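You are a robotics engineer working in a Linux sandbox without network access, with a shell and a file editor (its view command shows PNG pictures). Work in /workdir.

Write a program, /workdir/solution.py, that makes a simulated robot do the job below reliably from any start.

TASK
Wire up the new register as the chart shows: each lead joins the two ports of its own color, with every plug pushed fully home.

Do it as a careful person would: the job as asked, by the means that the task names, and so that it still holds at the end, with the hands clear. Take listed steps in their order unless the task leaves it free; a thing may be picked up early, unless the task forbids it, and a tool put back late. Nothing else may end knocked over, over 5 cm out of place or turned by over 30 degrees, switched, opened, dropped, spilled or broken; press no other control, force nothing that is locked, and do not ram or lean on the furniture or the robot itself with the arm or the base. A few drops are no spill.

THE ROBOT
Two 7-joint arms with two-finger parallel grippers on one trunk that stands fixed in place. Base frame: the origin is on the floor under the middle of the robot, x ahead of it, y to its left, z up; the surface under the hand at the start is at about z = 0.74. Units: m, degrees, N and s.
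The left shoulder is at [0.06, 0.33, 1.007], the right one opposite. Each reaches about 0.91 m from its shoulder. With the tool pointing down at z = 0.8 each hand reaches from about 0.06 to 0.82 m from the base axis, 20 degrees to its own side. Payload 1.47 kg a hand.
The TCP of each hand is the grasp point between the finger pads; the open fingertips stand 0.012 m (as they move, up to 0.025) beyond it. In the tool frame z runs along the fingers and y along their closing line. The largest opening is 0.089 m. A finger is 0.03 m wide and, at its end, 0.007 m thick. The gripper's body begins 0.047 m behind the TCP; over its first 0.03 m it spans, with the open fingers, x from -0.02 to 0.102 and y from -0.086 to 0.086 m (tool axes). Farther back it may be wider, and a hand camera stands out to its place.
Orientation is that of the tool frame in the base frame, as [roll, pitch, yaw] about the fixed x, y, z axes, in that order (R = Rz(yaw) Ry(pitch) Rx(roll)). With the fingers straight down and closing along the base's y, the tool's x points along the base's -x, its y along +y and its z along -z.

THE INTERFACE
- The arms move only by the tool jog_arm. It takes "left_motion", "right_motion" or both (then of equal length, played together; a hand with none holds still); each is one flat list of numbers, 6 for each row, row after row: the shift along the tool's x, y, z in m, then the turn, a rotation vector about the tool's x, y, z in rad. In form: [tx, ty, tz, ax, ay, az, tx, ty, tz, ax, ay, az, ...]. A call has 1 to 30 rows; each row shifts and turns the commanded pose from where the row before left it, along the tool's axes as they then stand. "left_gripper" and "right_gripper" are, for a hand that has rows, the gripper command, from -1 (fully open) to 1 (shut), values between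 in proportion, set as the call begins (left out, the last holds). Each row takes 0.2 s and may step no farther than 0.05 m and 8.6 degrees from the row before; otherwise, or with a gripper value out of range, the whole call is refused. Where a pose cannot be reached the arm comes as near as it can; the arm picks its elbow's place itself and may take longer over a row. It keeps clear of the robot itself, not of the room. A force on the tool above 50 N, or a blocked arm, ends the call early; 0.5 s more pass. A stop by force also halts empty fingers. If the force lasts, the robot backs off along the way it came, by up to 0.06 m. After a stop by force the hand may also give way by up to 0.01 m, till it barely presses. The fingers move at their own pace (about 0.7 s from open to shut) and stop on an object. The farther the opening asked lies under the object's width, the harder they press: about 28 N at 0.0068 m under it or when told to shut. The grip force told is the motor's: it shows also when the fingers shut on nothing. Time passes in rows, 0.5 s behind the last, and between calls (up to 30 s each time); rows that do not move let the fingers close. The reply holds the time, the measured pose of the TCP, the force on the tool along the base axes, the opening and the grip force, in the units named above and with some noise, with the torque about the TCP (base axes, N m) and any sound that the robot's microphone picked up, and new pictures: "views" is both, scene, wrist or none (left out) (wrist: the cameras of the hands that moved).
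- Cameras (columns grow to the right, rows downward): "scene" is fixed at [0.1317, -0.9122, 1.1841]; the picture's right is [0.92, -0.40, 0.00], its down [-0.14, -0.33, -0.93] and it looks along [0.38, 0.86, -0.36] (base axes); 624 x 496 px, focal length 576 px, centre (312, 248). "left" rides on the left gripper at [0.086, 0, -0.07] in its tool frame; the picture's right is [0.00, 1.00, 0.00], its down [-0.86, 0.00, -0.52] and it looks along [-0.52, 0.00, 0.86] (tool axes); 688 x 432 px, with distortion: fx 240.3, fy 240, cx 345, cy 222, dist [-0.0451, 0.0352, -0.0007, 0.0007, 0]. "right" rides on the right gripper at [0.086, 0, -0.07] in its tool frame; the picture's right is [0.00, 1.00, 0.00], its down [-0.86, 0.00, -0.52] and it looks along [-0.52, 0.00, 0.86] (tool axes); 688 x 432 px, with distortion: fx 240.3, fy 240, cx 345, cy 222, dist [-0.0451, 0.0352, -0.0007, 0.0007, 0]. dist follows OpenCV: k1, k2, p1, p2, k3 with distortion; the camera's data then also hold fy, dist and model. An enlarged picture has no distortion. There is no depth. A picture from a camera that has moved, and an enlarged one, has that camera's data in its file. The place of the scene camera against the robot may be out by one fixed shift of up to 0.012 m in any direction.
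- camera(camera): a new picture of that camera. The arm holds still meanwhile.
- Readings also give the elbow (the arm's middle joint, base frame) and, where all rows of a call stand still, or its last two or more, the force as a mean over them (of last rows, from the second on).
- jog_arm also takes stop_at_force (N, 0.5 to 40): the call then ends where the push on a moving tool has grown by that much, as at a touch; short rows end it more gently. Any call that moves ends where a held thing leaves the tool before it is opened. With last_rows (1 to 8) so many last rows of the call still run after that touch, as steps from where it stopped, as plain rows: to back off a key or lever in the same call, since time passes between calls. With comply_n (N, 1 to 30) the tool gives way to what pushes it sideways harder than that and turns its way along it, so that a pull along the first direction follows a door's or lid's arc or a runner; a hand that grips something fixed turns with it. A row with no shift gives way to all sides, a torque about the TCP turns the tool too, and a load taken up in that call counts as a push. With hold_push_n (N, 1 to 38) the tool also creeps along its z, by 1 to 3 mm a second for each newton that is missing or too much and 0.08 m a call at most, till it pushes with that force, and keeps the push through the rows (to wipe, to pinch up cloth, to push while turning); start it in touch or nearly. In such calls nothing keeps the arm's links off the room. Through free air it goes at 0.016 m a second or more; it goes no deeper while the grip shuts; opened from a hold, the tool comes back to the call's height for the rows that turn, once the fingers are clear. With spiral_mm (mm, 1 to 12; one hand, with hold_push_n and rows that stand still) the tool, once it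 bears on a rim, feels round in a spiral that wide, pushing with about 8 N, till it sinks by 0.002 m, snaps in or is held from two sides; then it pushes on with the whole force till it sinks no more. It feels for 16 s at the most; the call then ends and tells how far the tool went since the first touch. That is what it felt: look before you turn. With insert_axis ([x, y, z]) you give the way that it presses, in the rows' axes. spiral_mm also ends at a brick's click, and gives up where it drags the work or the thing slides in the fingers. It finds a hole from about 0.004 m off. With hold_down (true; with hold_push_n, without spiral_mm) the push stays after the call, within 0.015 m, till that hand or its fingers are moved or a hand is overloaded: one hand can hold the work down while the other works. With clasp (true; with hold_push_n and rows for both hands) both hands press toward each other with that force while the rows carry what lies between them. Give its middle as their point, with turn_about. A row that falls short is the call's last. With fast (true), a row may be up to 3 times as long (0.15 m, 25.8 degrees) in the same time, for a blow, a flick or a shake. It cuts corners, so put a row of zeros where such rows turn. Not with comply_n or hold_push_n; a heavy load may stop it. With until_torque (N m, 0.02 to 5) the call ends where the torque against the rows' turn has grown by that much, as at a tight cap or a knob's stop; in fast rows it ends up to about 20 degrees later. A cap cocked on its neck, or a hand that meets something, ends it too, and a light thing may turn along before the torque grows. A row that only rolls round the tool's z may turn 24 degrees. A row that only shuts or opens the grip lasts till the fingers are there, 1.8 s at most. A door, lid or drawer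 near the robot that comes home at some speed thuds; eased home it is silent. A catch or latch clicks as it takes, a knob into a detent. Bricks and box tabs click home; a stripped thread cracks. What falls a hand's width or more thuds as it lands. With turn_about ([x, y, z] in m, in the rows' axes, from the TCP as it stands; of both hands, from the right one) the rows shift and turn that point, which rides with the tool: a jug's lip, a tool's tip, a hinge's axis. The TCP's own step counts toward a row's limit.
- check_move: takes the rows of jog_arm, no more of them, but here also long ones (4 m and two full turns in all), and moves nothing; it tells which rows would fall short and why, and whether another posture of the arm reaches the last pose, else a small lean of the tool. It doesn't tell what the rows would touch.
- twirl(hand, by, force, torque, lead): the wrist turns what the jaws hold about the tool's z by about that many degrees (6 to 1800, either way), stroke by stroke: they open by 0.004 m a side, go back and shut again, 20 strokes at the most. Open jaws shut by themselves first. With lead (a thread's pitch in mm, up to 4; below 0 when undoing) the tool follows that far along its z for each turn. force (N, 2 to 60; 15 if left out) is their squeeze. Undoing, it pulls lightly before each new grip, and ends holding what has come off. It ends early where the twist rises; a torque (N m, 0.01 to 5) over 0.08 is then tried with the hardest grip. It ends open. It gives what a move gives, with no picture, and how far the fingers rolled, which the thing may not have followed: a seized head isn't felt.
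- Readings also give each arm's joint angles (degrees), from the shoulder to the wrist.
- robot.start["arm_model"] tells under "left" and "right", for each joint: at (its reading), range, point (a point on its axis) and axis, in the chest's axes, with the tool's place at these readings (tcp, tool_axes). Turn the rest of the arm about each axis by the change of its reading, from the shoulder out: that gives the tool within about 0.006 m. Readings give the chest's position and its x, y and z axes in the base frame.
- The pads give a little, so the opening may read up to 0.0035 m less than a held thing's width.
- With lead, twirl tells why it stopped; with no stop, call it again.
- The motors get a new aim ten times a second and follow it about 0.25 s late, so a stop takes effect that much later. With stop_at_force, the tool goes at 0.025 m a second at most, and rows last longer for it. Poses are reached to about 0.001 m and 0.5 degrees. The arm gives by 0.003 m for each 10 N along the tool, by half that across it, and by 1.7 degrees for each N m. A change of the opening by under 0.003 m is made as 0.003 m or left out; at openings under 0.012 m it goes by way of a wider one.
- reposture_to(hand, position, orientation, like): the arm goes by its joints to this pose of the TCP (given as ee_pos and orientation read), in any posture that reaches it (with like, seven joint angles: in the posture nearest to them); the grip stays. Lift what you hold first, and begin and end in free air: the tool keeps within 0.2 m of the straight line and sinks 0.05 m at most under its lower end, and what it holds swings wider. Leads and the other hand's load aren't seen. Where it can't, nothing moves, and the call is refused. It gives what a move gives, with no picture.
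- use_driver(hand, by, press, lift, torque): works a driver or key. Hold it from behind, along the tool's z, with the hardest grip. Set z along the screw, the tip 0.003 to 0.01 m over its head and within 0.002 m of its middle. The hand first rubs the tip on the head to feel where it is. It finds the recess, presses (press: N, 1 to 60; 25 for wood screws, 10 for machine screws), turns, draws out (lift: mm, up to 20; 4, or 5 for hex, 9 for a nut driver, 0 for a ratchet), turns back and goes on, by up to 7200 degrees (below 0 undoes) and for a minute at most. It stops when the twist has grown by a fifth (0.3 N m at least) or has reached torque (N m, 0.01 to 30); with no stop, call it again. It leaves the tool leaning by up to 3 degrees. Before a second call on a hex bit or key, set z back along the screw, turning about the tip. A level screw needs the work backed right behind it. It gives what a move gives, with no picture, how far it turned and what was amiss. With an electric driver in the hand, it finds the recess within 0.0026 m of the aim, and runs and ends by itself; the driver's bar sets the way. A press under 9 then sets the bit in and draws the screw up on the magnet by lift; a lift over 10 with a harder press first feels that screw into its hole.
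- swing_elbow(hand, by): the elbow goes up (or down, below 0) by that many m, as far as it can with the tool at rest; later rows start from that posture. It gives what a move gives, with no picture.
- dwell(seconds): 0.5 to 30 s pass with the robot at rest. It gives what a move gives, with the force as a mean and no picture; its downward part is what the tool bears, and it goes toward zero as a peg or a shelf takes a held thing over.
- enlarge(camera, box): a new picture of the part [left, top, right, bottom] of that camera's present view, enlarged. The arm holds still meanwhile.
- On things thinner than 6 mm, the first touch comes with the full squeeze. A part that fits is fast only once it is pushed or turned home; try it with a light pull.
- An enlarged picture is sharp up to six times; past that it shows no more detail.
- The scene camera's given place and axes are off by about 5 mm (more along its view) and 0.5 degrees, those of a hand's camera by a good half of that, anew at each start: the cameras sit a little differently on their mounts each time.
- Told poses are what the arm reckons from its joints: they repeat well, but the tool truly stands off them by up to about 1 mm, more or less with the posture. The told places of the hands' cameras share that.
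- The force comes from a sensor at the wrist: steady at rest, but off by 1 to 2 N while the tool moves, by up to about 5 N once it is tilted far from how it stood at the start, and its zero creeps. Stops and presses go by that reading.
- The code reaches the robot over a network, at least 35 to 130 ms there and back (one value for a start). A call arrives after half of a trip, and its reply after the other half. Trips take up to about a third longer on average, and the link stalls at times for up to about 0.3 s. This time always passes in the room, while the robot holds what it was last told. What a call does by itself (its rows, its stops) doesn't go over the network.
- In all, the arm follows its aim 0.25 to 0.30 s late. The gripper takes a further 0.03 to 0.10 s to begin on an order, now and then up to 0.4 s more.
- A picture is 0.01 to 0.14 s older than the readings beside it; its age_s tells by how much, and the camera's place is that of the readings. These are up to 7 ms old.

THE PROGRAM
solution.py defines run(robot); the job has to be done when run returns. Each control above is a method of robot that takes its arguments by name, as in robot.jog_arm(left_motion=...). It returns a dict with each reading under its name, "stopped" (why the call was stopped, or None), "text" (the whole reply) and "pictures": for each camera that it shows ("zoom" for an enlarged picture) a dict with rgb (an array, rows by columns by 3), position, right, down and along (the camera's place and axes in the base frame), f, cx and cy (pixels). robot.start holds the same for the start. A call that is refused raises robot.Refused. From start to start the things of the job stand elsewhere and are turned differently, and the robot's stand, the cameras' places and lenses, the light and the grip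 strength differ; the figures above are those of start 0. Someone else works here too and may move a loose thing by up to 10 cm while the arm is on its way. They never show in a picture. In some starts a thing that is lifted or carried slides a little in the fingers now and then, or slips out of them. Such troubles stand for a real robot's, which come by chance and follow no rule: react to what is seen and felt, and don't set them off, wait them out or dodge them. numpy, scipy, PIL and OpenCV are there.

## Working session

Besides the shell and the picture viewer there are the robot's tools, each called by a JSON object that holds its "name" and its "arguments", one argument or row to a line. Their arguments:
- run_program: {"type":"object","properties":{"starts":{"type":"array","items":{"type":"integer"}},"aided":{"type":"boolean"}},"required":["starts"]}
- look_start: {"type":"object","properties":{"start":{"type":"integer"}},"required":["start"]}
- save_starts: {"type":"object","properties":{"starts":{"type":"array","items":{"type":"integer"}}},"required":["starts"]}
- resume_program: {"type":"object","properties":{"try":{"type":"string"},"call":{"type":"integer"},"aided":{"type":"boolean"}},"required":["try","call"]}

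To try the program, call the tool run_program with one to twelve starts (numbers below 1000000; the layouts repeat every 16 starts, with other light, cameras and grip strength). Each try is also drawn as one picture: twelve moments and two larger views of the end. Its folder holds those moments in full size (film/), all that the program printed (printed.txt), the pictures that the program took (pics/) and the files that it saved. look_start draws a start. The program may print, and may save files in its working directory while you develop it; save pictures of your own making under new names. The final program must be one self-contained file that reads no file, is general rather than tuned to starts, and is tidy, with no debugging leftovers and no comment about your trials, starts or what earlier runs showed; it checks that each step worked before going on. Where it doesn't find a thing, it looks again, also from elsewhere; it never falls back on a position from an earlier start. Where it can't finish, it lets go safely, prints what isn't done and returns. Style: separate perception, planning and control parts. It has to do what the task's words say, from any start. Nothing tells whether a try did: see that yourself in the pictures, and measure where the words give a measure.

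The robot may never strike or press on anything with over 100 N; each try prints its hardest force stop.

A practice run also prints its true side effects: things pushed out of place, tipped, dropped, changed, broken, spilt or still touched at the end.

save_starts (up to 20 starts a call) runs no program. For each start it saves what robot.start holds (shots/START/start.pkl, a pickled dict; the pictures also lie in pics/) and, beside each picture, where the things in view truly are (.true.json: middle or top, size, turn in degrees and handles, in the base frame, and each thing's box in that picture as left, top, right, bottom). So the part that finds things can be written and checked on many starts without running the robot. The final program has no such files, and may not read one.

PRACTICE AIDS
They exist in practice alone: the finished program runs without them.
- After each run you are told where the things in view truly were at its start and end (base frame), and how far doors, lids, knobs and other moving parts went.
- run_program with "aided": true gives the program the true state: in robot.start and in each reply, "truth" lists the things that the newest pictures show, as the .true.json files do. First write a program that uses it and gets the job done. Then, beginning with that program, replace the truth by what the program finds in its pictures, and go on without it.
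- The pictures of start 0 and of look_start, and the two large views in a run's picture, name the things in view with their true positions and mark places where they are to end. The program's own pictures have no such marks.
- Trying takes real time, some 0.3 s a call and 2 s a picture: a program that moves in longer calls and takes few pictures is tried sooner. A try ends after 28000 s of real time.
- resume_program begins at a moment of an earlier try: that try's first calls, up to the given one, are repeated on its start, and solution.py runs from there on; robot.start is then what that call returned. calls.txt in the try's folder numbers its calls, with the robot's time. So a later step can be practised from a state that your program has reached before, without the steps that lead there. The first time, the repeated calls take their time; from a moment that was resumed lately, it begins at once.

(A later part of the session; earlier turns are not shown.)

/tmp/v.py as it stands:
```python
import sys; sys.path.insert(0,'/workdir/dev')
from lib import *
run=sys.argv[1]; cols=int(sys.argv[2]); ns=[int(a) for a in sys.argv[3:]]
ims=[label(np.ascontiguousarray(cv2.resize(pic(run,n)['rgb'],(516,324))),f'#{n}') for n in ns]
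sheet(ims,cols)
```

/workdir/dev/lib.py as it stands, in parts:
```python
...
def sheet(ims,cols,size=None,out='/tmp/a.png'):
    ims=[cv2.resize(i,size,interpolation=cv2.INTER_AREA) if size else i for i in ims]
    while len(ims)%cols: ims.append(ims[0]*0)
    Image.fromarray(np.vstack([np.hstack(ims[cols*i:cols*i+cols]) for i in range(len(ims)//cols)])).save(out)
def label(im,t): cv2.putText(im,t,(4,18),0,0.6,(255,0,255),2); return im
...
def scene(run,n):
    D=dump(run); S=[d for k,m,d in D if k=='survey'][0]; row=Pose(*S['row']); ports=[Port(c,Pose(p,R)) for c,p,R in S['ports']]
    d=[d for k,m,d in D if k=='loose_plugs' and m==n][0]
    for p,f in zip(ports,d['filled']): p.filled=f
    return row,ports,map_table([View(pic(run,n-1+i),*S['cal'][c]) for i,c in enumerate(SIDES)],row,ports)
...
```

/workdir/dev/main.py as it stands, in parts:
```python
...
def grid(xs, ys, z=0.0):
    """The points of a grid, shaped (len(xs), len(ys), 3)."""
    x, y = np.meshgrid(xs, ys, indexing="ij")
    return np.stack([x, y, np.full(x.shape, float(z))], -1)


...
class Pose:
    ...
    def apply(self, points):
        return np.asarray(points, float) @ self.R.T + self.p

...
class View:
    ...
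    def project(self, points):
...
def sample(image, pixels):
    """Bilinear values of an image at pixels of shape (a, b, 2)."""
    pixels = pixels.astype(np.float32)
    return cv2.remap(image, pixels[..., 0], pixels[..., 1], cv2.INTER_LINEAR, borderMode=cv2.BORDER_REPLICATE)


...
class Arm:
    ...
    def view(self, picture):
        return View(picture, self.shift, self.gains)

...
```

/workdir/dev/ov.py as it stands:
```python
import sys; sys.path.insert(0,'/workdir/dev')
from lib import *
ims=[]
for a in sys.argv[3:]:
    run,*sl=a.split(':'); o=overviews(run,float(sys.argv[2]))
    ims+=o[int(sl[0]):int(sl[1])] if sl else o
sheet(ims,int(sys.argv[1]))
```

View /tmp/a.png

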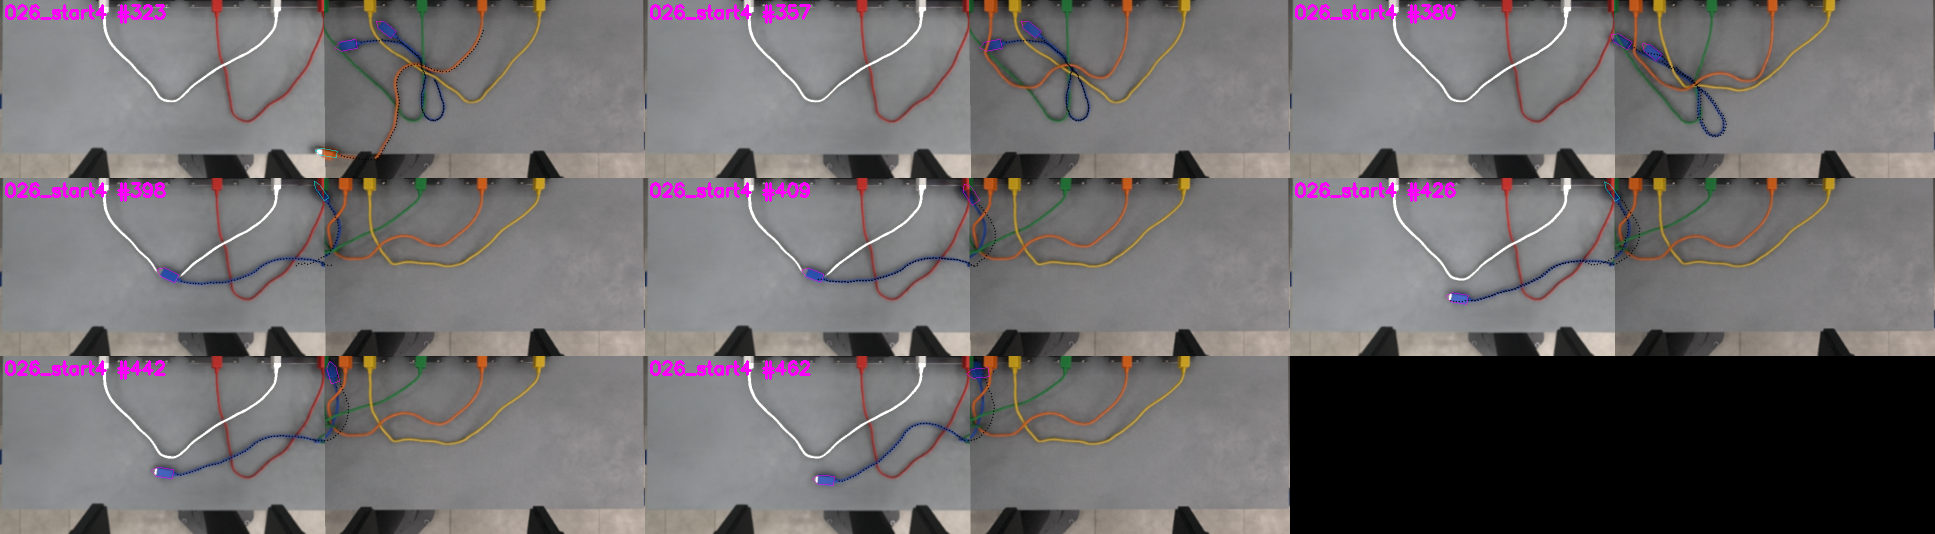

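```bash
cd /workdir && cat > /tmp/m2.py <<'E'
import sys; sys.path.insert(0,'/workdir/dev')
from lib import *
# m2.py run side y0 y1 scale n...
run=sys.argv[1]; k=int(sys.argv[2]); y0,y1=[int(a) for a in sys.argv[3:5]]; sc=float(sys.argv[5]); ims=[]
for n in map(int,sys.argv[6:]):
    row,ports,T=scene(run,n); t=T[k]
    P=row.apply(grid(np.arange(0.0,-0.34,-0.001/sc),np.arange(y1,y0,-1/sc)/1000,0.005))
    im=sample(t.view.rgb,t.view.project(P)); im=np.clip(im*130/np.median(im),0,255).astype('u1')
    ims.append(label(np.ascontiguousarray(im),f'#{n}'))
sheet(ims,min(len(ims),max(1,int(1950/ims[0].shape[1]))))
E
python /tmp/m2.py 026_start4 1 -330 90 1.5 357 380 398 426 442 462; awk '/^choose_job/{n++} n>=13' runs/026_start4/log.txt | grep -E "stopped|^do_job|^choose" | grep -v ' check ' | cut -c1-150 | head -40
```

```text
choose_job: right blue[539.0, -228.0]h52 CABLE[506.0, -266.0] t0 c0.65 -> PlugMove [460.0, -108.0]h52 turns -130 -0 cost 0.06 (0.1s)
   #365 t636.9 jog1 R [508.4, -268.3, 765.3] [-179.9, 0.1, -130.4] F[-0.3, 0.6, 1.2] w17.6 {'stop_at_force': 4.0}  stopped in row 1 (right hand): the 
   #368 t646.8 jog9 R [451.2, -215.0, 796.8] [-179.7, -0.2, -130.6] F[3.3, -0.4, 0.1] w5.3 q[2.0, 6.0, 14.0, 142.0, -4.0, 32.0, 150.0] {'stop_at_force
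   #373 t656.8 jog6 R [449.8, -216.1, 855.9] [-179.8, -0.3, -130.2] F[3.7, -1.5, -1.6] w28.4 q[2.0, -2.0, 14.0, 140.0, 0.0, 43.0, 146.0] {'stop_at_for
   #374 t658.0 jog4 R [451.2, -216.2, 862.2] [-179.4, 0.1, -130.2] F[5.3, -1.2, -3.1] w28.4 q[2.0, -3.0, 14.0, 139.0, 0.0, 43.0, 146.0] {'stop_at_forc
do_job: SETBACK it was held back on the way
choose_job: left blue[493.0, -180.0]h51 body[490.0, -184.0] t5 c1.43 -> Tow [584.0, 228.0]h-0 turns -129 -51 cost 0.63 (0.0s)
   #388 t709.4 jog29 L [426.2, 97.4, 966.3] [179.9, 5.0, -122.7] F[0.9, -1.5, -0.7] w18.0 q[-66.0, 24.0, 109.0, 123.0, -30.0, 70.0, -66.0] {'stop_at_f
   #389 t715.3 jog19 L [399.6, 204.0, 1015.9] [-179.9, 4.6, -121.1] F[1.4, -3.2, -1.2] w18.0 q[-88.0, 44.0, 128.0, 129.0, -38.0, 85.0, -66.0] {'stop_a
   #391 t726.8 jog6 L [399.8, 204.5, 774.1] [-179.7, 4.9, -121.2] F[0.5, -0.8, 1.0] w18.0 q[-64.0, 32.0, 82.0, 147.0, -60.0, 43.0, -55.0] {'stop_at_fo
do_job: SETBACK it was held back on the way
choose_job: left blue[404.0, 207.0]h64 body[402.0, 203.0] t5 c0.00 -> Tow [584.0, 228.0]h-0 turns -116 -64 cost 0.12 (0.0s)
do_job: SETBACK the fingers did not get a clean hold
choose_job: left blue[405.0, 207.0]h68 CABLE[392.0, 159.0] t0 rev c0.36 -> PlugMove [385.0, 237.0]h68 turns 88 -0 cost 0.03 (0.1s)
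   #417 t773.7 jog1 L [395.7, 153.2, 765.3] [179.9, -0.1, 88.1] F[-0.1, -0.1, 1.0] w17.2 {'stop_at_force': 4.0}  stopped in row 1 (left hand): the for
do_job: OK (0.3s)
choose_job: left blue[358.0, 207.0]h81 body[358.0, 202.0] t5 c0.00 -> Tow [584.0, 228.0]h-0 turns -99 -81 cost 0.10 (0.0s)
   #434 t819.5 jog24 L [370.4, 235.6, 926.8] [180.0, 5.0, -106.8] F[1.5, -4.7, -1.2] w18.0 q[13.0, -26.0, 7.0, 149.0, -2.0, 58.0, -87.0] {'stop_at_for
do_job: SETBACK it was held back on the way
choose_job: left blue[365.0, 216.0]h81 CABLE[366.0, 167.0] t0 c0.36 -> PlugMove [360.0, 186.0]h81 turns -72 -0 cost 0.02 (0.1s)
   #450 t852.0 jog1 L [368.2, 169.7, 765.4] [180.0, 0.2, -72.2] F[0.0, -0.1, 0.9] w17.2 {'stop_at_force': 4.0}  stopped in row 1 (left hand): the forc
   #451 t853.0 jog1 L [368.2, 169.6, 765.4] [-180.0, 0.2, -72.1] F[-0.1, -0.1, 1.2] w17.2 {'stop_at_force': 4.0}  stopped in row 1 (left hand): the fo
   #452 t854.0 jog1 L [368.4, 169.3, 765.4] [-180.0, 0.2, -72.6] F[0.0, -0.1, 0.3] w17.2 {'stop_at_force': 4.0}  stopped in row 1 (left hand): the for
   #453 t855.2 jog1 L [368.3, 169.2, 765.3] [-179.9, 0.2, -72.3] F[-0.2, -0.2, 0.8] w17.2 {'stop_at_force': 4.0}  stopped in row 1 (left hand): the fo
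do_job: OK (0.3s)
choose_job: left blue[351.0, 184.0]h86 body[350.0, 179.0] t5 c0.00 -> Tow [584.0, 228.0]h-0 turns -94 -86 cost 0.09 (0.0s)
   #470 t898.9 jog24 L [369.8, 233.5, 945.7] [-179.7, 4.7, -106.1] F[1.2, -4.2, -1.0] w18.0 q[-2.0, -30.0, 20.0, 147.0, 6.0, 61.0, -93.0] {'stop_at_fo
do_job: SETBACK it was held back on the way
```

View /tmp/a.png

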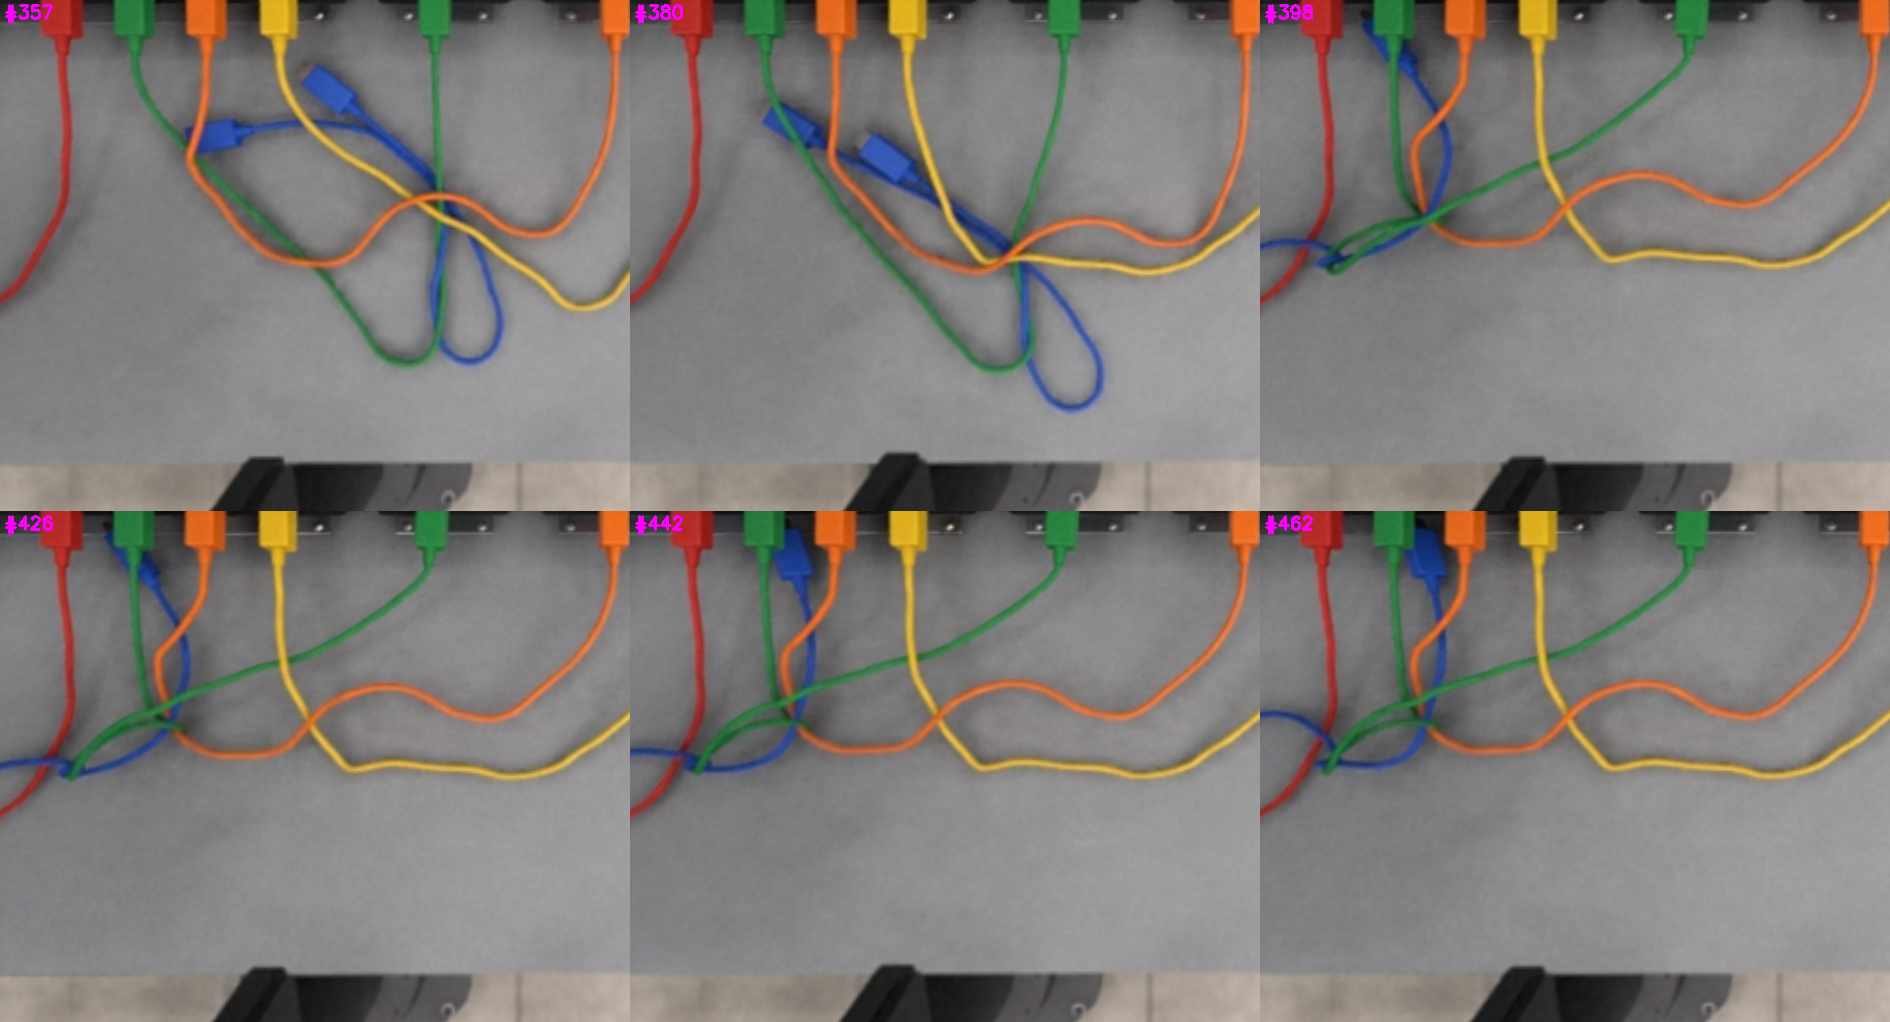

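```bash
cd /workdir && python dev/ov.py 3 0.5 026_start11:8:10 026_start11:16:19 026_start13:10:19; grep -E "^choose_job|^do_job|^look_at_grip" runs/026_start11/log.txt | tail -36 | cut -c1-140; awk '/^choose_job/{n++} n>=19' runs/026_start11/log.txt | grep -v ' check ' | cut -c1-150 | head -20
```

```text
choose_job: left green[436.0, -78.0]h88 body[436.0, -83.0] t5 c0.00 -> Insertion [532.0, -75.0]h0 turns -92 -88 cost 0.09 (0.1s)
look_at_grip: green[436.0, -78.0]h87 obs 0.00 moved [-0.0, 0.7, 0.0] [0.0, 0.0, -0.2] (0.3s)
do_job: OK (0.6s)
choose_job: right orange[456.0, 34.0]h-87 body[456.0, 39.0] t5 c0.00 -> Tow [532.0, -366.0]h0 turns 92 88 cost 0.20 (0.1s)
look_at_grip: orange[456.0, 34.0]h-88 obs 0.09 moved [-0.4, -0.3, 0.0] [0.0, 0.0, -0.9] (0.4s)
do_job: OK (0.7s)
choose_job: left orange[456.0, -3.0]h69 CABLE[435.0, -47.0] t0 rev c0.36 -> PlugMove [383.0, -63.0]h69 turns 77 -0 cost 0.02 (0.1s)
look_at_grip: orange[456.0, -3.0]h69 obs 4.79 moved [6.2, -4.7, 0.0] [0.0, 0.0, 0.0] (0.2s)
do_job: SETBACK there is no room for the fingers
choose_job: left orange[456.0, -3.0]h70 CABLE[428.0, -70.0] t0 rev c1.08 -> PlugMove [383.0, -63.0]h70 turns 70 -0 cost 0.02 (0.1s)
look_at_grip: orange[456.0, -3.0]h70 obs 0.44 moved [-21.3, -5.7, 0.0] [0.0, 0.0, 0.0] (0.2s)
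do_job: SETBACK a finger came down on something
choose_job: left orange[456.0, -3.0]h70 CABLE[433.0, -46.0] t0 rev c0.36 -> PlugMove [383.0, -63.0]h70 turns 72 -0 cost 0.02 (0.1s)
look_at_grip: orange[456.0, -3.0]h70 obs 4.99 moved [10.3, -6.2, 0.0] [0.0, 0.0, 0.0] (0.2s)
do_job: SETBACK there is no room for the fingers
choose_job: left orange[456.0, -3.0]h69 CABLE[424.0, -68.0] t0 rev c0.54 -> PlugMove [383.0, -63.0]h69 turns 65 -0 cost 0.02 (0.1s)
look_at_grip: orange[456.0, -3.0]h69 obs 0.42 moved [-19.0, -6.7, 0.0] [0.0, 0.0, 0.0] (0.2s)
do_job: SETBACK a finger came down on something
choose_job: left orange[456.0, -3.0]h69 CABLE[416.0, -84.0] t0 rev c2.03 -> PlugMove [383.0, -63.0]h69 turns 63 -0 cost 0.02 (0.1s)
look_at_grip: orange[456.0, -3.0]h69 obs 1.97 moved [-4.4, -6.7, 0.0] [0.0, 0.0, 0.0] (0.2s)
do_job: SETBACK a finger came down on something
choose_job: left orange[456.0, -3.0]h69 CABLE[433.0, -45.0] t0 rev c0.36 -> PlugMove [383.0, -63.0]h69 turns 73 -0 cost 0.02 (0.1s)
look_at_grip: orange[456.0, -3.0]h69 obs 4.72 moved [11.6, -6.9, 0.0] [0.0, 0.0, 0.0] (0.2s)
do_job: SETBACK there is no room for the fingers
choose_job: left orange[456.0, -3.0]h70 CABLE[424.0, -68.0] t0 rev c0.56 -> PlugMove [383.0, -63.0]h70 turns 65 -0 cost 0.02 (0.1s)
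look_at_grip: orange[456.0, -3.0]h70 obs 0.39 moved [-18.0, -6.3, 0.0] [0.0, 0.0, 0.0] (0.2s)
do_job: SETBACK a finger came down on something
choose_job: left orange[456.0, -3.0]h69 CABLE[428.0, -57.0] t0 rev c0.44 -> PlugMove [383.0, -63.0]h69 turns 69 -0 cost 0.02 (0.1s)
look_at_grip: orange[456.0, -3.0]h69 obs 0.00 moved [1.3, -6.0, 0.0] [0.0, 0.0, 0.0] (0.2s)
do_job: OK (0.3s)
choose_job: left orange[374.0, -70.0]h69 body[372.0, -74.0] t5 c0.00 -> Insertion [532.0, -118.0]h0 turns -111 -69 cost 0.18 (0.1s)
look_at_grip: orange[373.0, -69.0]h68 obs 0.00 moved [0.3, 0.5, 0.0] [0.0, 0.0, -1.1] (0.3s)
do_job: OK (0.5s)
choose_job: left blue[412.0, -168.0]h75 body[410.0, -173.0] t5 c0.68 -> Tow [531.0, 283.0]h0 turns -105 -75 cost 0.29 (0.0s)
look_at_grip: blue[411.0, -168.0]h74 obs 0.33 moved [-0.7, 0.7, 0.0] [0.0, 0.0, -1.3] (0.2s)
do_job: SETBACK it slipped out of the fingers
choose_job: left blue[412.0, -168.0]h75 body[410.0, -173.0] t5 c0.68 -> Tow [531.0, 283.0]h0 turns -105 -75 cost 0.29 (0.0s)
   #443 t717.2 jog17 L [408.7, -174.8, 830.8] [179.8, 5.1, -105.0] F[0.2, 0.1, 0.6] w27.6 q[-89.0, -50.0, 131.0, 83.0, 34.0, 67.0, -68.0] R [320.4, -5
   #444 enlarge {'camera': 'left', 'box': [260, 127, 428, 260]} [(433, 688, 3)]
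look_at_grip: blue[411.0, -168.0]h74 obs 0.33 moved [-0.7, 0.7, 0.0] [0.0, 0.0, -1.3] (0.2s)
   #445 t718.3 jog1 L [409.1, -174.9, 805.5] [-180.0, 4.9, -105.6] F[0.1, -0.5, 0.8] w27.6   
   #446 t720.4 jog1 L [409.3, -174.2, 770.8] [-179.9, 5.0, -106.1] F[0.9, 0.5, 2.4] w27.6 {'stop_at_force': 4.0}  
   #447 t721.6 jog2 L [409.6, -174.0, 772.3] [-179.8, 5.0, -106.2] F[0.6, 0.5, 3.3] w18.3 q[-91.0, -54.0, 135.0, 85.0, 37.0, 60.0, -70.0] {'left_gripp
take_hold: w 0.0183 z 0.7723 [-3.4, 0.0, 27.2] [180.0, -5.0, 180.0] (0.0s)
   #448 t722.2 jog2 L [407.5, -174.0, 773.5] [-180.0, 5.1, -106.2] F[-0.6, 0.5, 1.7] w18.8 q[-91.0, -54.0, 135.0, 85.0, 37.0, 60.0, -70.0] {'stop_at_f
   #449 t725.7 jog2 L [409.5, -174.2, 837.3] [-179.9, 5.0, -106.1] F[-0.2, 0.2, 0.7] w0.0 q[-89.0, -49.0, 131.0, 83.0, 34.0, 67.0, -69.0] {'stop_at_fo
   #450 t727.1 jog2 L [409.5, -174.2, 837.2] [-179.9, 5.0, -106.1] F[-0.1, 0.3, 0.5] w28.0 q[-89.0, -49.0, 131.0, 83.0, 34.0, 67.0, -69.0] {'left_grip
   #451 t729.1 jog1 L [408.8, -176.5, 872.3] [-179.9, 5.0, -106.1] F[-0.1, 0.1, 0.4] w28.0 {'stop_at_force': 12.0}  
   #452 t735.9 jog5 L [408.6, -176.8, 1019.9] [-179.9, 5.0, -106.1] F[-0.5, 0.3, 0.6] w28.0 q[-94.0, -43.0, 125.0, 60.0, 29.0, 93.0, -65.0] {'stop_at_
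do_job: SETBACK it slipped out of the fingers
```

View /tmp/a.png

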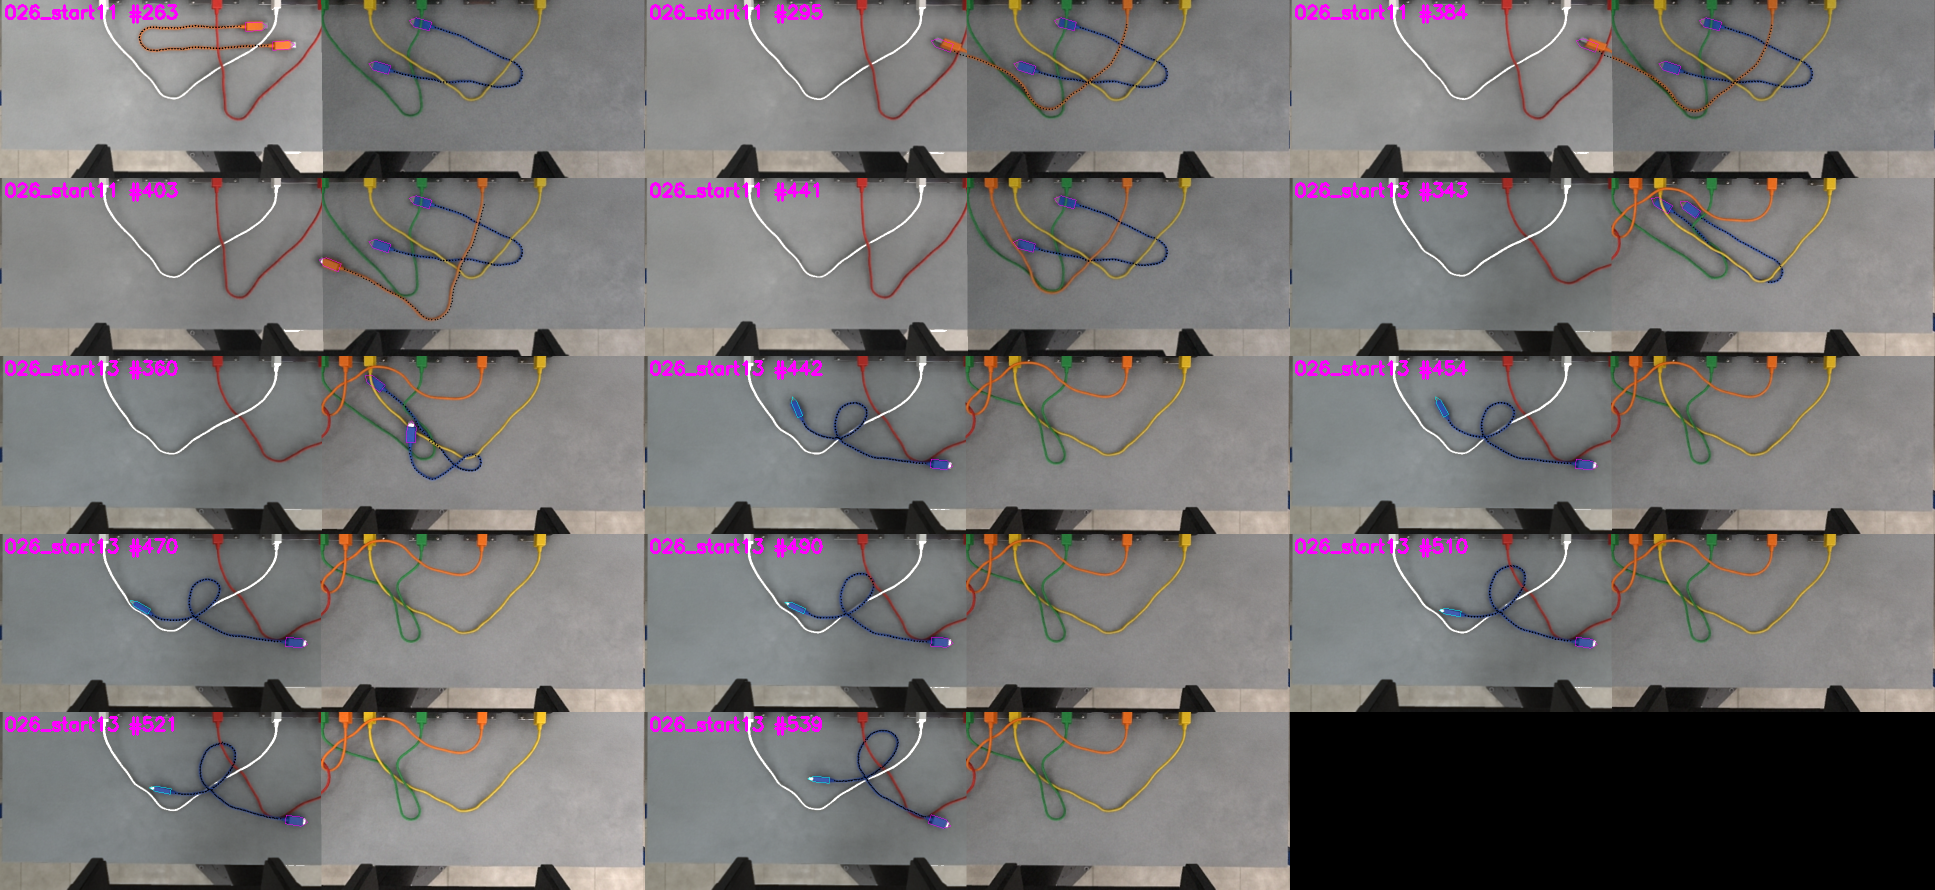

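```bash
cd /workdir && awk '/^choose_job/{n++} n==12' runs/026_start13/log.txt | grep -v ' check ' | grep -vE "jog1 .*w1[78]\.[0-9] +$" | cut -c1-130 | sed 's/q\[.*//' | head -50; echo; awk '/^choose_job/{n++} n==14 || n==18' runs/026_start13/log.txt | grep -v ' check ' | cut -c1-130 | sed 's/q\[.*//' | grep -vE "camera|look_over" | head -40
```

```text
choose_job: left blue[393.0, -177.0]h-3 body[388.0, -177.0] t5 c1.32 -> Tow [532.0, 333.0]h0 turns -184 4 cost 0.23 (0.0s)
   #362 t626.2 jog27 L [387.5, -177.2, 832.8] [-180.0, 5.1, 177.0] F[0.6, 0.8, -0.1] w27.5 
   #363 enlarge {'camera': 'left', 'box': [263, 123, 430, 257]} [(433, 688, 3)]
look_at_grip: blue[401.0, -180.0]h-1 obs 1.04 moved [8.5, -2.4, 0.0] [0.0, 0.0, 2.1] (0.2s)
   #364 t627.4 jog1 L [394.5, -180.0, 806.3] [-179.8, 5.2, 178.6] F[0.3, 0.9, 0.2] w27.5   
   #365 t629.4 jog1 L [393.8, -180.0, 771.0] [179.9, 4.8, 179.0] F[0.4, 0.4, 0.8] w27.5 {'stop_at_force': 4.0}  
   #366 t630.6 jog2 L [393.8, -180.0, 771.0] [179.9, 4.8, 179.0] F[0.3, 0.5, 0.4] w18.5 
take_hold: w 0.0185 z 0.771 [-5.1, 0.0, 26.0] [180.0, -5.0, 180.0] (0.0s)
   #367 t633.8 jog2 L [394.2, -179.2, 836.2] [179.9, 4.8, 179.0] F[0.5, 0.5, -0.2] w18.5 
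   #368 t672.8 jog29 L [494.8, 332.5, 800.1] [180.0, 5.2, -179.8] F[0.1, 0.2, 0.0] w18.0 
   #369 enlarge {'camera': 'left', 'box': [307, 225, 385, 352]} [(433, 688, 3)]
measure_held_plug: [-2.3, 0.1, 0.0] [0.0, 0.0, 0.0] (0.0s)
measure_port: [2.1, 1.6, 0.0] [0.0, 0.0, 0.0] at [550.0, 335.1, 775.7] [0.0, 0.0, 0.3] (0.1s)
   #370 t674.4 jog1 L [513.1, 335.4, 801.8] [179.8, 4.7, -179.9] F[0.2, 0.5, -0.1] w18.0 {'stop_at_force': 4.0}  
   #371 t675.2 jog1 L [516.4, 334.4, 802.8] [-180.0, 5.1, -179.3] F[-0.2, 0.1, 0.3] w18.0 {'stop_at_force': 4.0}  
push_home: False blue tip [2.4, 0.3, 1.0] (0.0s)
   #382 enlarge {'camera': 'left', 'box': [306, 221, 386, 346]} [(433, 688, 3)]
measure_held_plug: [0.4, -0.2, 0.0] [0.0, 0.0, 0.0] (0.0s)
measure_port: [-0.0, -0.1, 0.0] [0.0, 0.0, 0.0] at [550.0, 335.1, 775.7] [0.0, 0.0, 0.3] (0.1s)
   #383 t684.4 jog1 L [511.9, 334.7, 803.9] [179.7, 5.0, -179.5] F[-0.1, 0.6, 0.0] w18.0 {'stop_at_force': 4.0}  
   #384 t685.1 jog1 L [516.9, 334.9, 804.6] [-179.9, 4.7, -179.5] F[0.0, -0.1, 0.1] w18.0 {'stop_at_force': 4.0}  
push_home: False blue tip [2.7, -0.4, 0.7] (0.0s)
   #395 enlarge {'camera': 'left', 'box': [306, 222, 385, 345]} [(433, 688, 3)]
measure_held_plug: [-0.2, -0.4, 0.0] [0.0, 0.0, 0.0] (0.0s)
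measure_port: [-0.0, -0.5, 0.0] [0.0, 0.0, 0.0] at [550.0, 334.6, 775.7] [0.0, 0.0, 0.3] (0.1s)
   #396 t694.3 jog1 L [513.2, 335.6, 801.9] [-179.7, 5.1, -179.8] F[0.2, 0.6, 0.0] w18.0 {'stop_at_force': 4.0}  
   #397 t695.1 jog1 L [516.2, 336.0, 801.8] [-180.0, 4.7, -179.3] F[0.0, 0.4, -0.1] w18.0 {'stop_at_force': 4.0}  
push_home: False blue tip [2.5, -0.2, 1.1] (0.0s)
   #409 enlarge {'camera': 'left', 'box': [305, 221, 384, 345]} [(433, 688, 3)]
measure_held_plug: [0.0, 0.2, 0.0] [0.0, 0.0, 0.0] (0.0s)
measure_port: [-0.0, 0.3, 0.0] [0.0, 0.0, 0.0] at [549.9, 334.9, 775.7] [0.0, 0.0, 0.3] (0.1s)
   #410 t705.1 jog1 L [512.4, 333.1, 802.3] [180.0, 4.9, -179.3] F[0.2, 0.3, 0.1] w18.0 {'stop_at_force': 4.0}  
   #411 t705.9 jog1 L [517.3, 333.9, 802.4] [-179.9, 4.8, -179.8] F[0.3, 0.5, -0.5] w18.0 {'stop_at_force': 4.0}  
push_home: False blue tip [2.8, -0.7, 0.5] (0.0s)
   #422 enlarge {'camera': 'left', 'box': [306, 221, 385, 345]} [(433, 688, 3)]
measure_held_plug: [-0.5, 0.2, -0.0] [0.0, 0.0, 0.0] (0.0s)
measure_port: [-0.4, 0.2, 0.0] [0.0, 0.0, 0.0] at [549.5, 335.0, 775.7] [0.0, 0.0, 0.3] (0.1s)
   #423 t715.3 jog1 L [512.7, 335.4, 799.8] [179.7, 4.9, -179.4] F[0.2, 0.0, 0.2] w18.0 {'stop_at_force': 4.0}  
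   #424 t716.1 jog1 L [517.7, 334.3, 801.0] [-179.9, 4.7, -179.9] F[0.3, 0.2, 0.4] w18.0 {'stop_at_force': 4.0}  
push_home: False blue tip [2.7, 0.4, 1.6] (0.0s)
   #435 t727.5 jog2 L [437.8, 334.6, 801.7] [179.9, 5.1, -179.7] F[0.3, 0.3, 0.4] w18.0 
   #436 t729.3 jog1 L [437.9, 334.7, 771.0] [179.8, 5.1, -179.7] F[0.2, 0.5, 0.2] w18.0 {'stop_at_force': 4.0}  
   #437 t730.5 jog2 L [437.7, 334.7, 771.0] [179.8, 5.1, -179.7] F[0.0, 0.5, -0.2] w27.9 
   #438 t732.5 jog1 L [434.6, 334.4, 805.9] [179.9, 5.2, -179.7] F[-0.2, 0.4, -0.2] w27.9 {'stop_at_force': 12.0}  
   #439 t741.8 jog6 L [434.2, 334.6, 1019.4] [180.0, 5.1, -179.8] F[-0.1, -0.2, 0.2] w27.9 
do_job: SETBACK the plug did not go in
   #440 t747.9 jog27 L [350.3, 270.6, 1008.9] [-179.8, -16.2, 0.3] F[-0.5, 0.8, 0.0] w88.9 
   #441 camera {'camera': 'left'} [(432, 688, 3)]
   #442 camera {'camera': 'right'} [(432, 688, 3)]
look_over_table:  (0.4s)

choose_job: left blue[442.0, 340.0]h30SIDE body[437.0, 338.0] t0 c0.00 -> PlugMove [433.0, 340.0]h30 turns -151 -0 cost 0.05 (0.1s
   #459 t776.7 jog23 L [437.3, 337.6, 837.9] [-180.0, -0.4, -149.9] F[0.0, 0.8, 0.3] w27.5 
look_at_grip: blue[446.0, 345.0]h33SIDE obs 0.00 moved [6.2, 2.1, -3.5] [0.0, 0.0, 3.0] (0.3s)
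   #461 t777.8 jog1 L [441.7, 342.9, 808.2] [179.9, 0.2, -147.6] F[0.2, 0.1, 0.0] w27.5   
   #462 t779.8 jog1 L [442.0, 341.6, 773.4] [-179.9, -0.2, -147.1] F[0.0, 0.4, -0.2] w27.5 {'stop_at_force': 4.0}  
   #463 t781.0 jog2 L [441.9, 341.5, 773.2] [-179.9, -0.2, -147.1] F[0.2, 0.5, -0.3] w11.2 
take_hold: w 0.0112 z 0.7732 [-5.0, 0.0, 27.5] [180.0, 0.0, 180.0] (0.0s)
   #464 t784.2 jog2 L [441.2, 342.0, 837.9] [-179.9, -0.3, -147.1] F[0.6, 0.6, -0.2] w11.2 
   #465 t790.0 jog16 L [440.5, 318.2, 775.9] [127.9, 0.2, -150.3] F[-0.2, 0.6, 0.1] w10.8 
   #466 t791.2 jog2 L [439.6, 318.9, 776.3] [127.9, 0.2, -150.3] F[0.0, 0.6, 0.4] w20.9 
   #467 t793.2 jog1 L [453.8, 294.1, 798.5] [127.9, 0.2, -150.4] F[0.2, 0.0, -0.1] w20.9 {'stop_at_force': 12.0}  
do_job: OK (0.4s)
   #468 t799.0 jog26 L [349.5, 271.0, 1008.8] [-179.9, -16.2, 0.5] F[-0.1, 0.5, -0.5] w88.9 
loose_plugs: blue[400.0, 360.0]h60SIDE blue[332.0, 57.0]h-96 filled g11 o11 y11 y11 g11 w11 o11 w11 r11 r11 (0.3s)
choose_job: left blue[391.0, 319.0]h80SIDE body[390.0, 314.0] t0 rev c0.02 -> PlugMove [408.0, 289.0]h80 turns 80 -0 cost 0.02 (0.
   #526 t893.9 jog12 L [390.5, 314.0, 837.8] [-179.7, 0.2, 79.9] F[0.1, 0.6, -0.3] w27.5 
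look_at_grip: blue[391.0, 319.0]h79SIDE obs 0.02 moved [0.5, 0.1, 0.0] [0.0, 0.0, -1.2] (0.3s)
   #528 t895.0 jog1 L [390.6, 314.6, 808.0] [180.0, 0.1, 78.6] F[-0.2, 0.9, 0.0] w27.5   
   #529 t897.0 jog1 L [390.1, 313.5, 773.9] [180.0, 0.0, 78.5] F[0.2, 0.9, 0.1] w27.5 {'stop_at_force': 4.0}  
   #530 t898.2 jog2 L [389.7, 313.8, 773.8] [179.9, -0.2, 78.5] F[-0.5, 0.5, 0.6] w11.2 
take_hold: w 0.0112 z 0.7738 [5.0, 0.0, 24.0] [180.0, 0.0, -0.0] (0.0s)
   #531 t901.4 jog2 L [390.0, 314.0, 838.9] [179.8, -0.1, 78.5] F[0.2, 0.7, -0.1] w10.8 
   #532 t909.1 jog16 L [388.9, 287.2, 776.1] [128.0, -0.1, 80.0] F[0.5, 1.0, -0.3] w10.8 
   #533 t910.3 jog2 L [388.9, 287.2, 776.1] [128.0, -0.1, 80.0] F[0.6, 1.2, -0.5] w20.9 
   #534 t912.0 jog1 L [367.0, 291.2, 793.1] [128.0, -0.1, 80.0] F[0.2, 0.7, -0.2] w20.9 {'stop_at_force': 12.0}  
do_job: OK (0.4s)
   #535 t913.0 jog17 L [367.4, 290.6, 830.5] [128.3, 0.0, 80.0] F[0.0, 0.3, -0.2] w88.9 
   #536 t916.6 rep0 L [350.2, 269.8, 1009.0] [179.9, -16.2, 0.2] F[0.0, 0.6, 0.3] w88.9 
   #537 t918.4 rep0 R [352.2, -269.6, 1009.2] [179.8, -16.0, 0.3] F[-0.5, 0.1, 0.6] w88.9 
loose_plugs: blue[330.0, 60.0]h-109 blue[412.0, 292.0]h85SIDE filled g11 o11 y11 y11 g11 w11 o11 w11 r11 r11 (0.4s)
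```

```bash
cd /workdir && python /tmp/v.py 026_start13 3 363 369 422 460 527 $(grep -B1 -m1 "^measure_held" runs/026_start13/log.txt | grep -o "#[0-9]*" | tr -d '#'); cat src/10_camera.py | sed -n 1,133p
```

```text
# ----------------------------------------------------------------------------
# Perception: cameras and outline fitting
# ----------------------------------------------------------------------------

class View:
    """A picture with its camera model. `shift` corrects the camera's place, `gains` its colour cast."""

    def __init__(self, picture, shift=np.zeros(3), gains=np.ones(3)):
        self.rgb = (np.asarray(picture["rgb"], np.float32) * np.float32(gains)).astype(np.float32)
        self.axes = np.array([picture["right"], picture["down"], picture["along"]], float)
        self.origin = np.asarray(picture["position"], float) + shift @ self.axes
        self.focal = np.array([picture["f"], picture.get("fy", picture["f"])])
        self.centre = np.array([picture["cx"], picture["cy"]])
        self.dist = np.asarray(picture.get("dist", np.zeros(5)), float)

    def depth(self, points):
        return (points - self.origin) @ self.axes[2]

    def project(self, points):
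        local = (points - self.origin) @ self.axes.T
        depth = np.maximum(local[..., 2], 1e-3)
        x, y = np.clip(local[..., 0] / depth, -3, 3), np.clip(local[..., 1] / depth, -3, 3)
        k1, k2, p1, p2, k3 = self.dist
        r2 = x * x + y * y
        radial = 1 + r2 * (k1 + r2 * (k2 + r2 * k3))
        u = x * radial + 2 * p1 * x * y + p2 * (r2 + 2 * x * x)
        v = y * radial + p1 * (r2 + 2 * y * y) + 2 * p2 * x * y
        return np.stack([u, v], -1) * self.focal + self.centre

    def on_plane(self, pixels, point, normal):
        """Where the rays through these pixels meet a plane."""
        matrix = np.array([[self.focal[0], 0, self.centre[0]], [0, self.focal[1], self.centre[1]], [0, 0, 1]])
        flat = cv2.undistortPoints(np.asarray(pixels, float).reshape(-1, 1, 2), matrix, self.dist).reshape(-1, 2)
        rays = np.c_[flat, np.ones(len(flat))] @ self.axes
        return self.origin + rays * ((point - self.origin) @ normal / (rays @ normal))[:, None]

    def shows(self, pixels, margin=1):
        rows, columns = self.rgb.shape[:2]
        return np.all((pixels >= margin) & (pixels <= np.array([columns, rows]) - 1 - margin), axis=-1)


def sample(image, pixels):
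    """Bilinear values of an image at pixels of shape (a, b, 2)."""
    pixels = pixels.astype(np.float32)
    return cv2.remap(image, pixels[..., 0], pixels[..., 1], cv2.INTER_LINEAR, borderMode=cv2.BORDER_REPLICATE)


class Outline:
    """Points on the edges of a thing, in its own frame, each with a direction and a point on its bright side."""

    def __init__(self, edges, radius=0.0, spacing=0.001):
        points, tangents, insides, numbers = [], [], [], []
        for number, (start, end, inside) in enumerate(edges):
            start, end = np.asarray(start, float), np.asarray(end, float)
            count = max(3, int(np.linalg.norm(end - start) / spacing))
            for share in (np.arange(count) + 0.5) / count:
                points.append(start + share * (end - start))
                tangents.append(unit(end - start))
                insides.append(inside)
                numbers.append(number)
        self.points, self.tangents = np.array(points), np.array(tangents)
        self.insides, self.numbers, self.radius = np.array(insides, float), np.array(numbers), radius

    def part(self, keep):
        """Drops all but these points."""
        self.points, self.tangents, self.insides = self.points[keep], self.tangents[keep], self.insides[keep]
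        self.numbers = np.unique(self.numbers[keep], return_inverse=True)[1]
        return self

    def pixels(self, view, pose):
        """The outline's pixels and outward normals when the thing has this pose."""
        points = pose.apply(self.points)
        pixels = view.project(points)
        along = view.project(points + 1e-4 * self.tangents @ pose.R.T) - pixels
        normals = along[:, ::-1] * [1, -1] / (np.linalg.norm(along, axis=1, keepdims=True) + 1e-12)
        normals *= np.sign(((pixels - view.project(pose.apply(self.insides))) * normals).sum(1))[:, None]
        if self.radius:
            rays = points - view.origin
            outward = np.cross(rays, self.tangents @ pose.R.T)
            outward /= np.linalg.norm(outward, axis=1, keepdims=True)
            step = view.project(points + self.radius * outward) - pixels
            pixels = pixels + normals * np.abs((step * normals).sum(1))[:, None]
        return pixels, normals


def edge_offsets(shade, pixels, normals, reach):
    """How far along each normal the shade drops most, and how steeply."""
    steps = np.arange(-reach - 2, reach + 2.01, 0.5)
    profiles = sample(shade, pixels[:, None] + steps[None, :, None] * normals[:, None])
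    drop = -ndimage.gaussian_filter1d(profiles, 1.6, order=1, axis=1, mode="nearest")
    best = np.argmax((drop * np.exp(-0.5 * (steps / (1.5 * reach)) ** 2))[:, 4:-4], axis=1) + 4
    rows = np.arange(len(best))
    before, peak, after = drop[rows, best - 1], drop[rows, best], drop[rows, best + 1]
    bend = np.minimum(before - 2 * peak + after, -1e-9)
    return steps[best] + 0.5 * np.clip(0.5 * (before - after) / bend, -1, 1), np.maximum(peak, 0)


def fit_outline(view, shade, outline, place, spread, reaches, start=None):
    """Fits the pose place(values) so that the outline lies on the shade's edges.

    `spread` says how far each value is expected from zero. Returns the values and, for each
    edge, the share of its points that ended on an edge of the picture.
    """
    spread = np.asarray(spread, float)
    values = np.zeros(len(spread)) if start is None else np.asarray(start, float)
    for reach in reaches:
        pixels, normals = outline.pixels(view, place(values))
        offsets, strength = edge_offsets(shade, pixels, normals, reach)
        targets = pixels + offsets[:, None] * normals
        weight = np.minimum(strength / (np.percentile(strength, 60) + 1e-9), 1) * view.shows(targets, 2)
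        scale = max(0.6, 0.25 * reach)

        def misses(trial):
            return ((outline.pixels(view, place(trial))[0] - targets) * normals).sum(1)

        for _ in range(6):
            miss = misses(values)
            slope = np.stack([(misses(values + 0.01 * step) - miss) * 100 for step in np.diag(spread)], 1)
            trust = weight / (1 + (miss / scale) ** 2) / scale ** 2
            normal = slope.T @ (slope * trust[:, None]) + np.eye(len(spread))
            values = values - spread * np.linalg.solve(normal, slope.T @ (trust * miss) + values / spread)
    found = (np.abs(misses(values)) < 1.5) & (weight > 0.25)
    return values, np.bincount(outline.numbers, found) / np.bincount(outline.numbers)


def best_placement(view, shade, outline, place, trials, gap):
    """Of the trial values, those for which the shade is brightest inside the outline against outside."""
    def contrast(values):
        pixels, normals = outline.pixels(view, place(values))
        pairs = sample(shade, np.stack([pixels - gap * normals, pixels + gap * normals], 1))
        return np.sum(pairs[:, 0] - pairs[:, 1])

    return max(trials, key=contrast)
```

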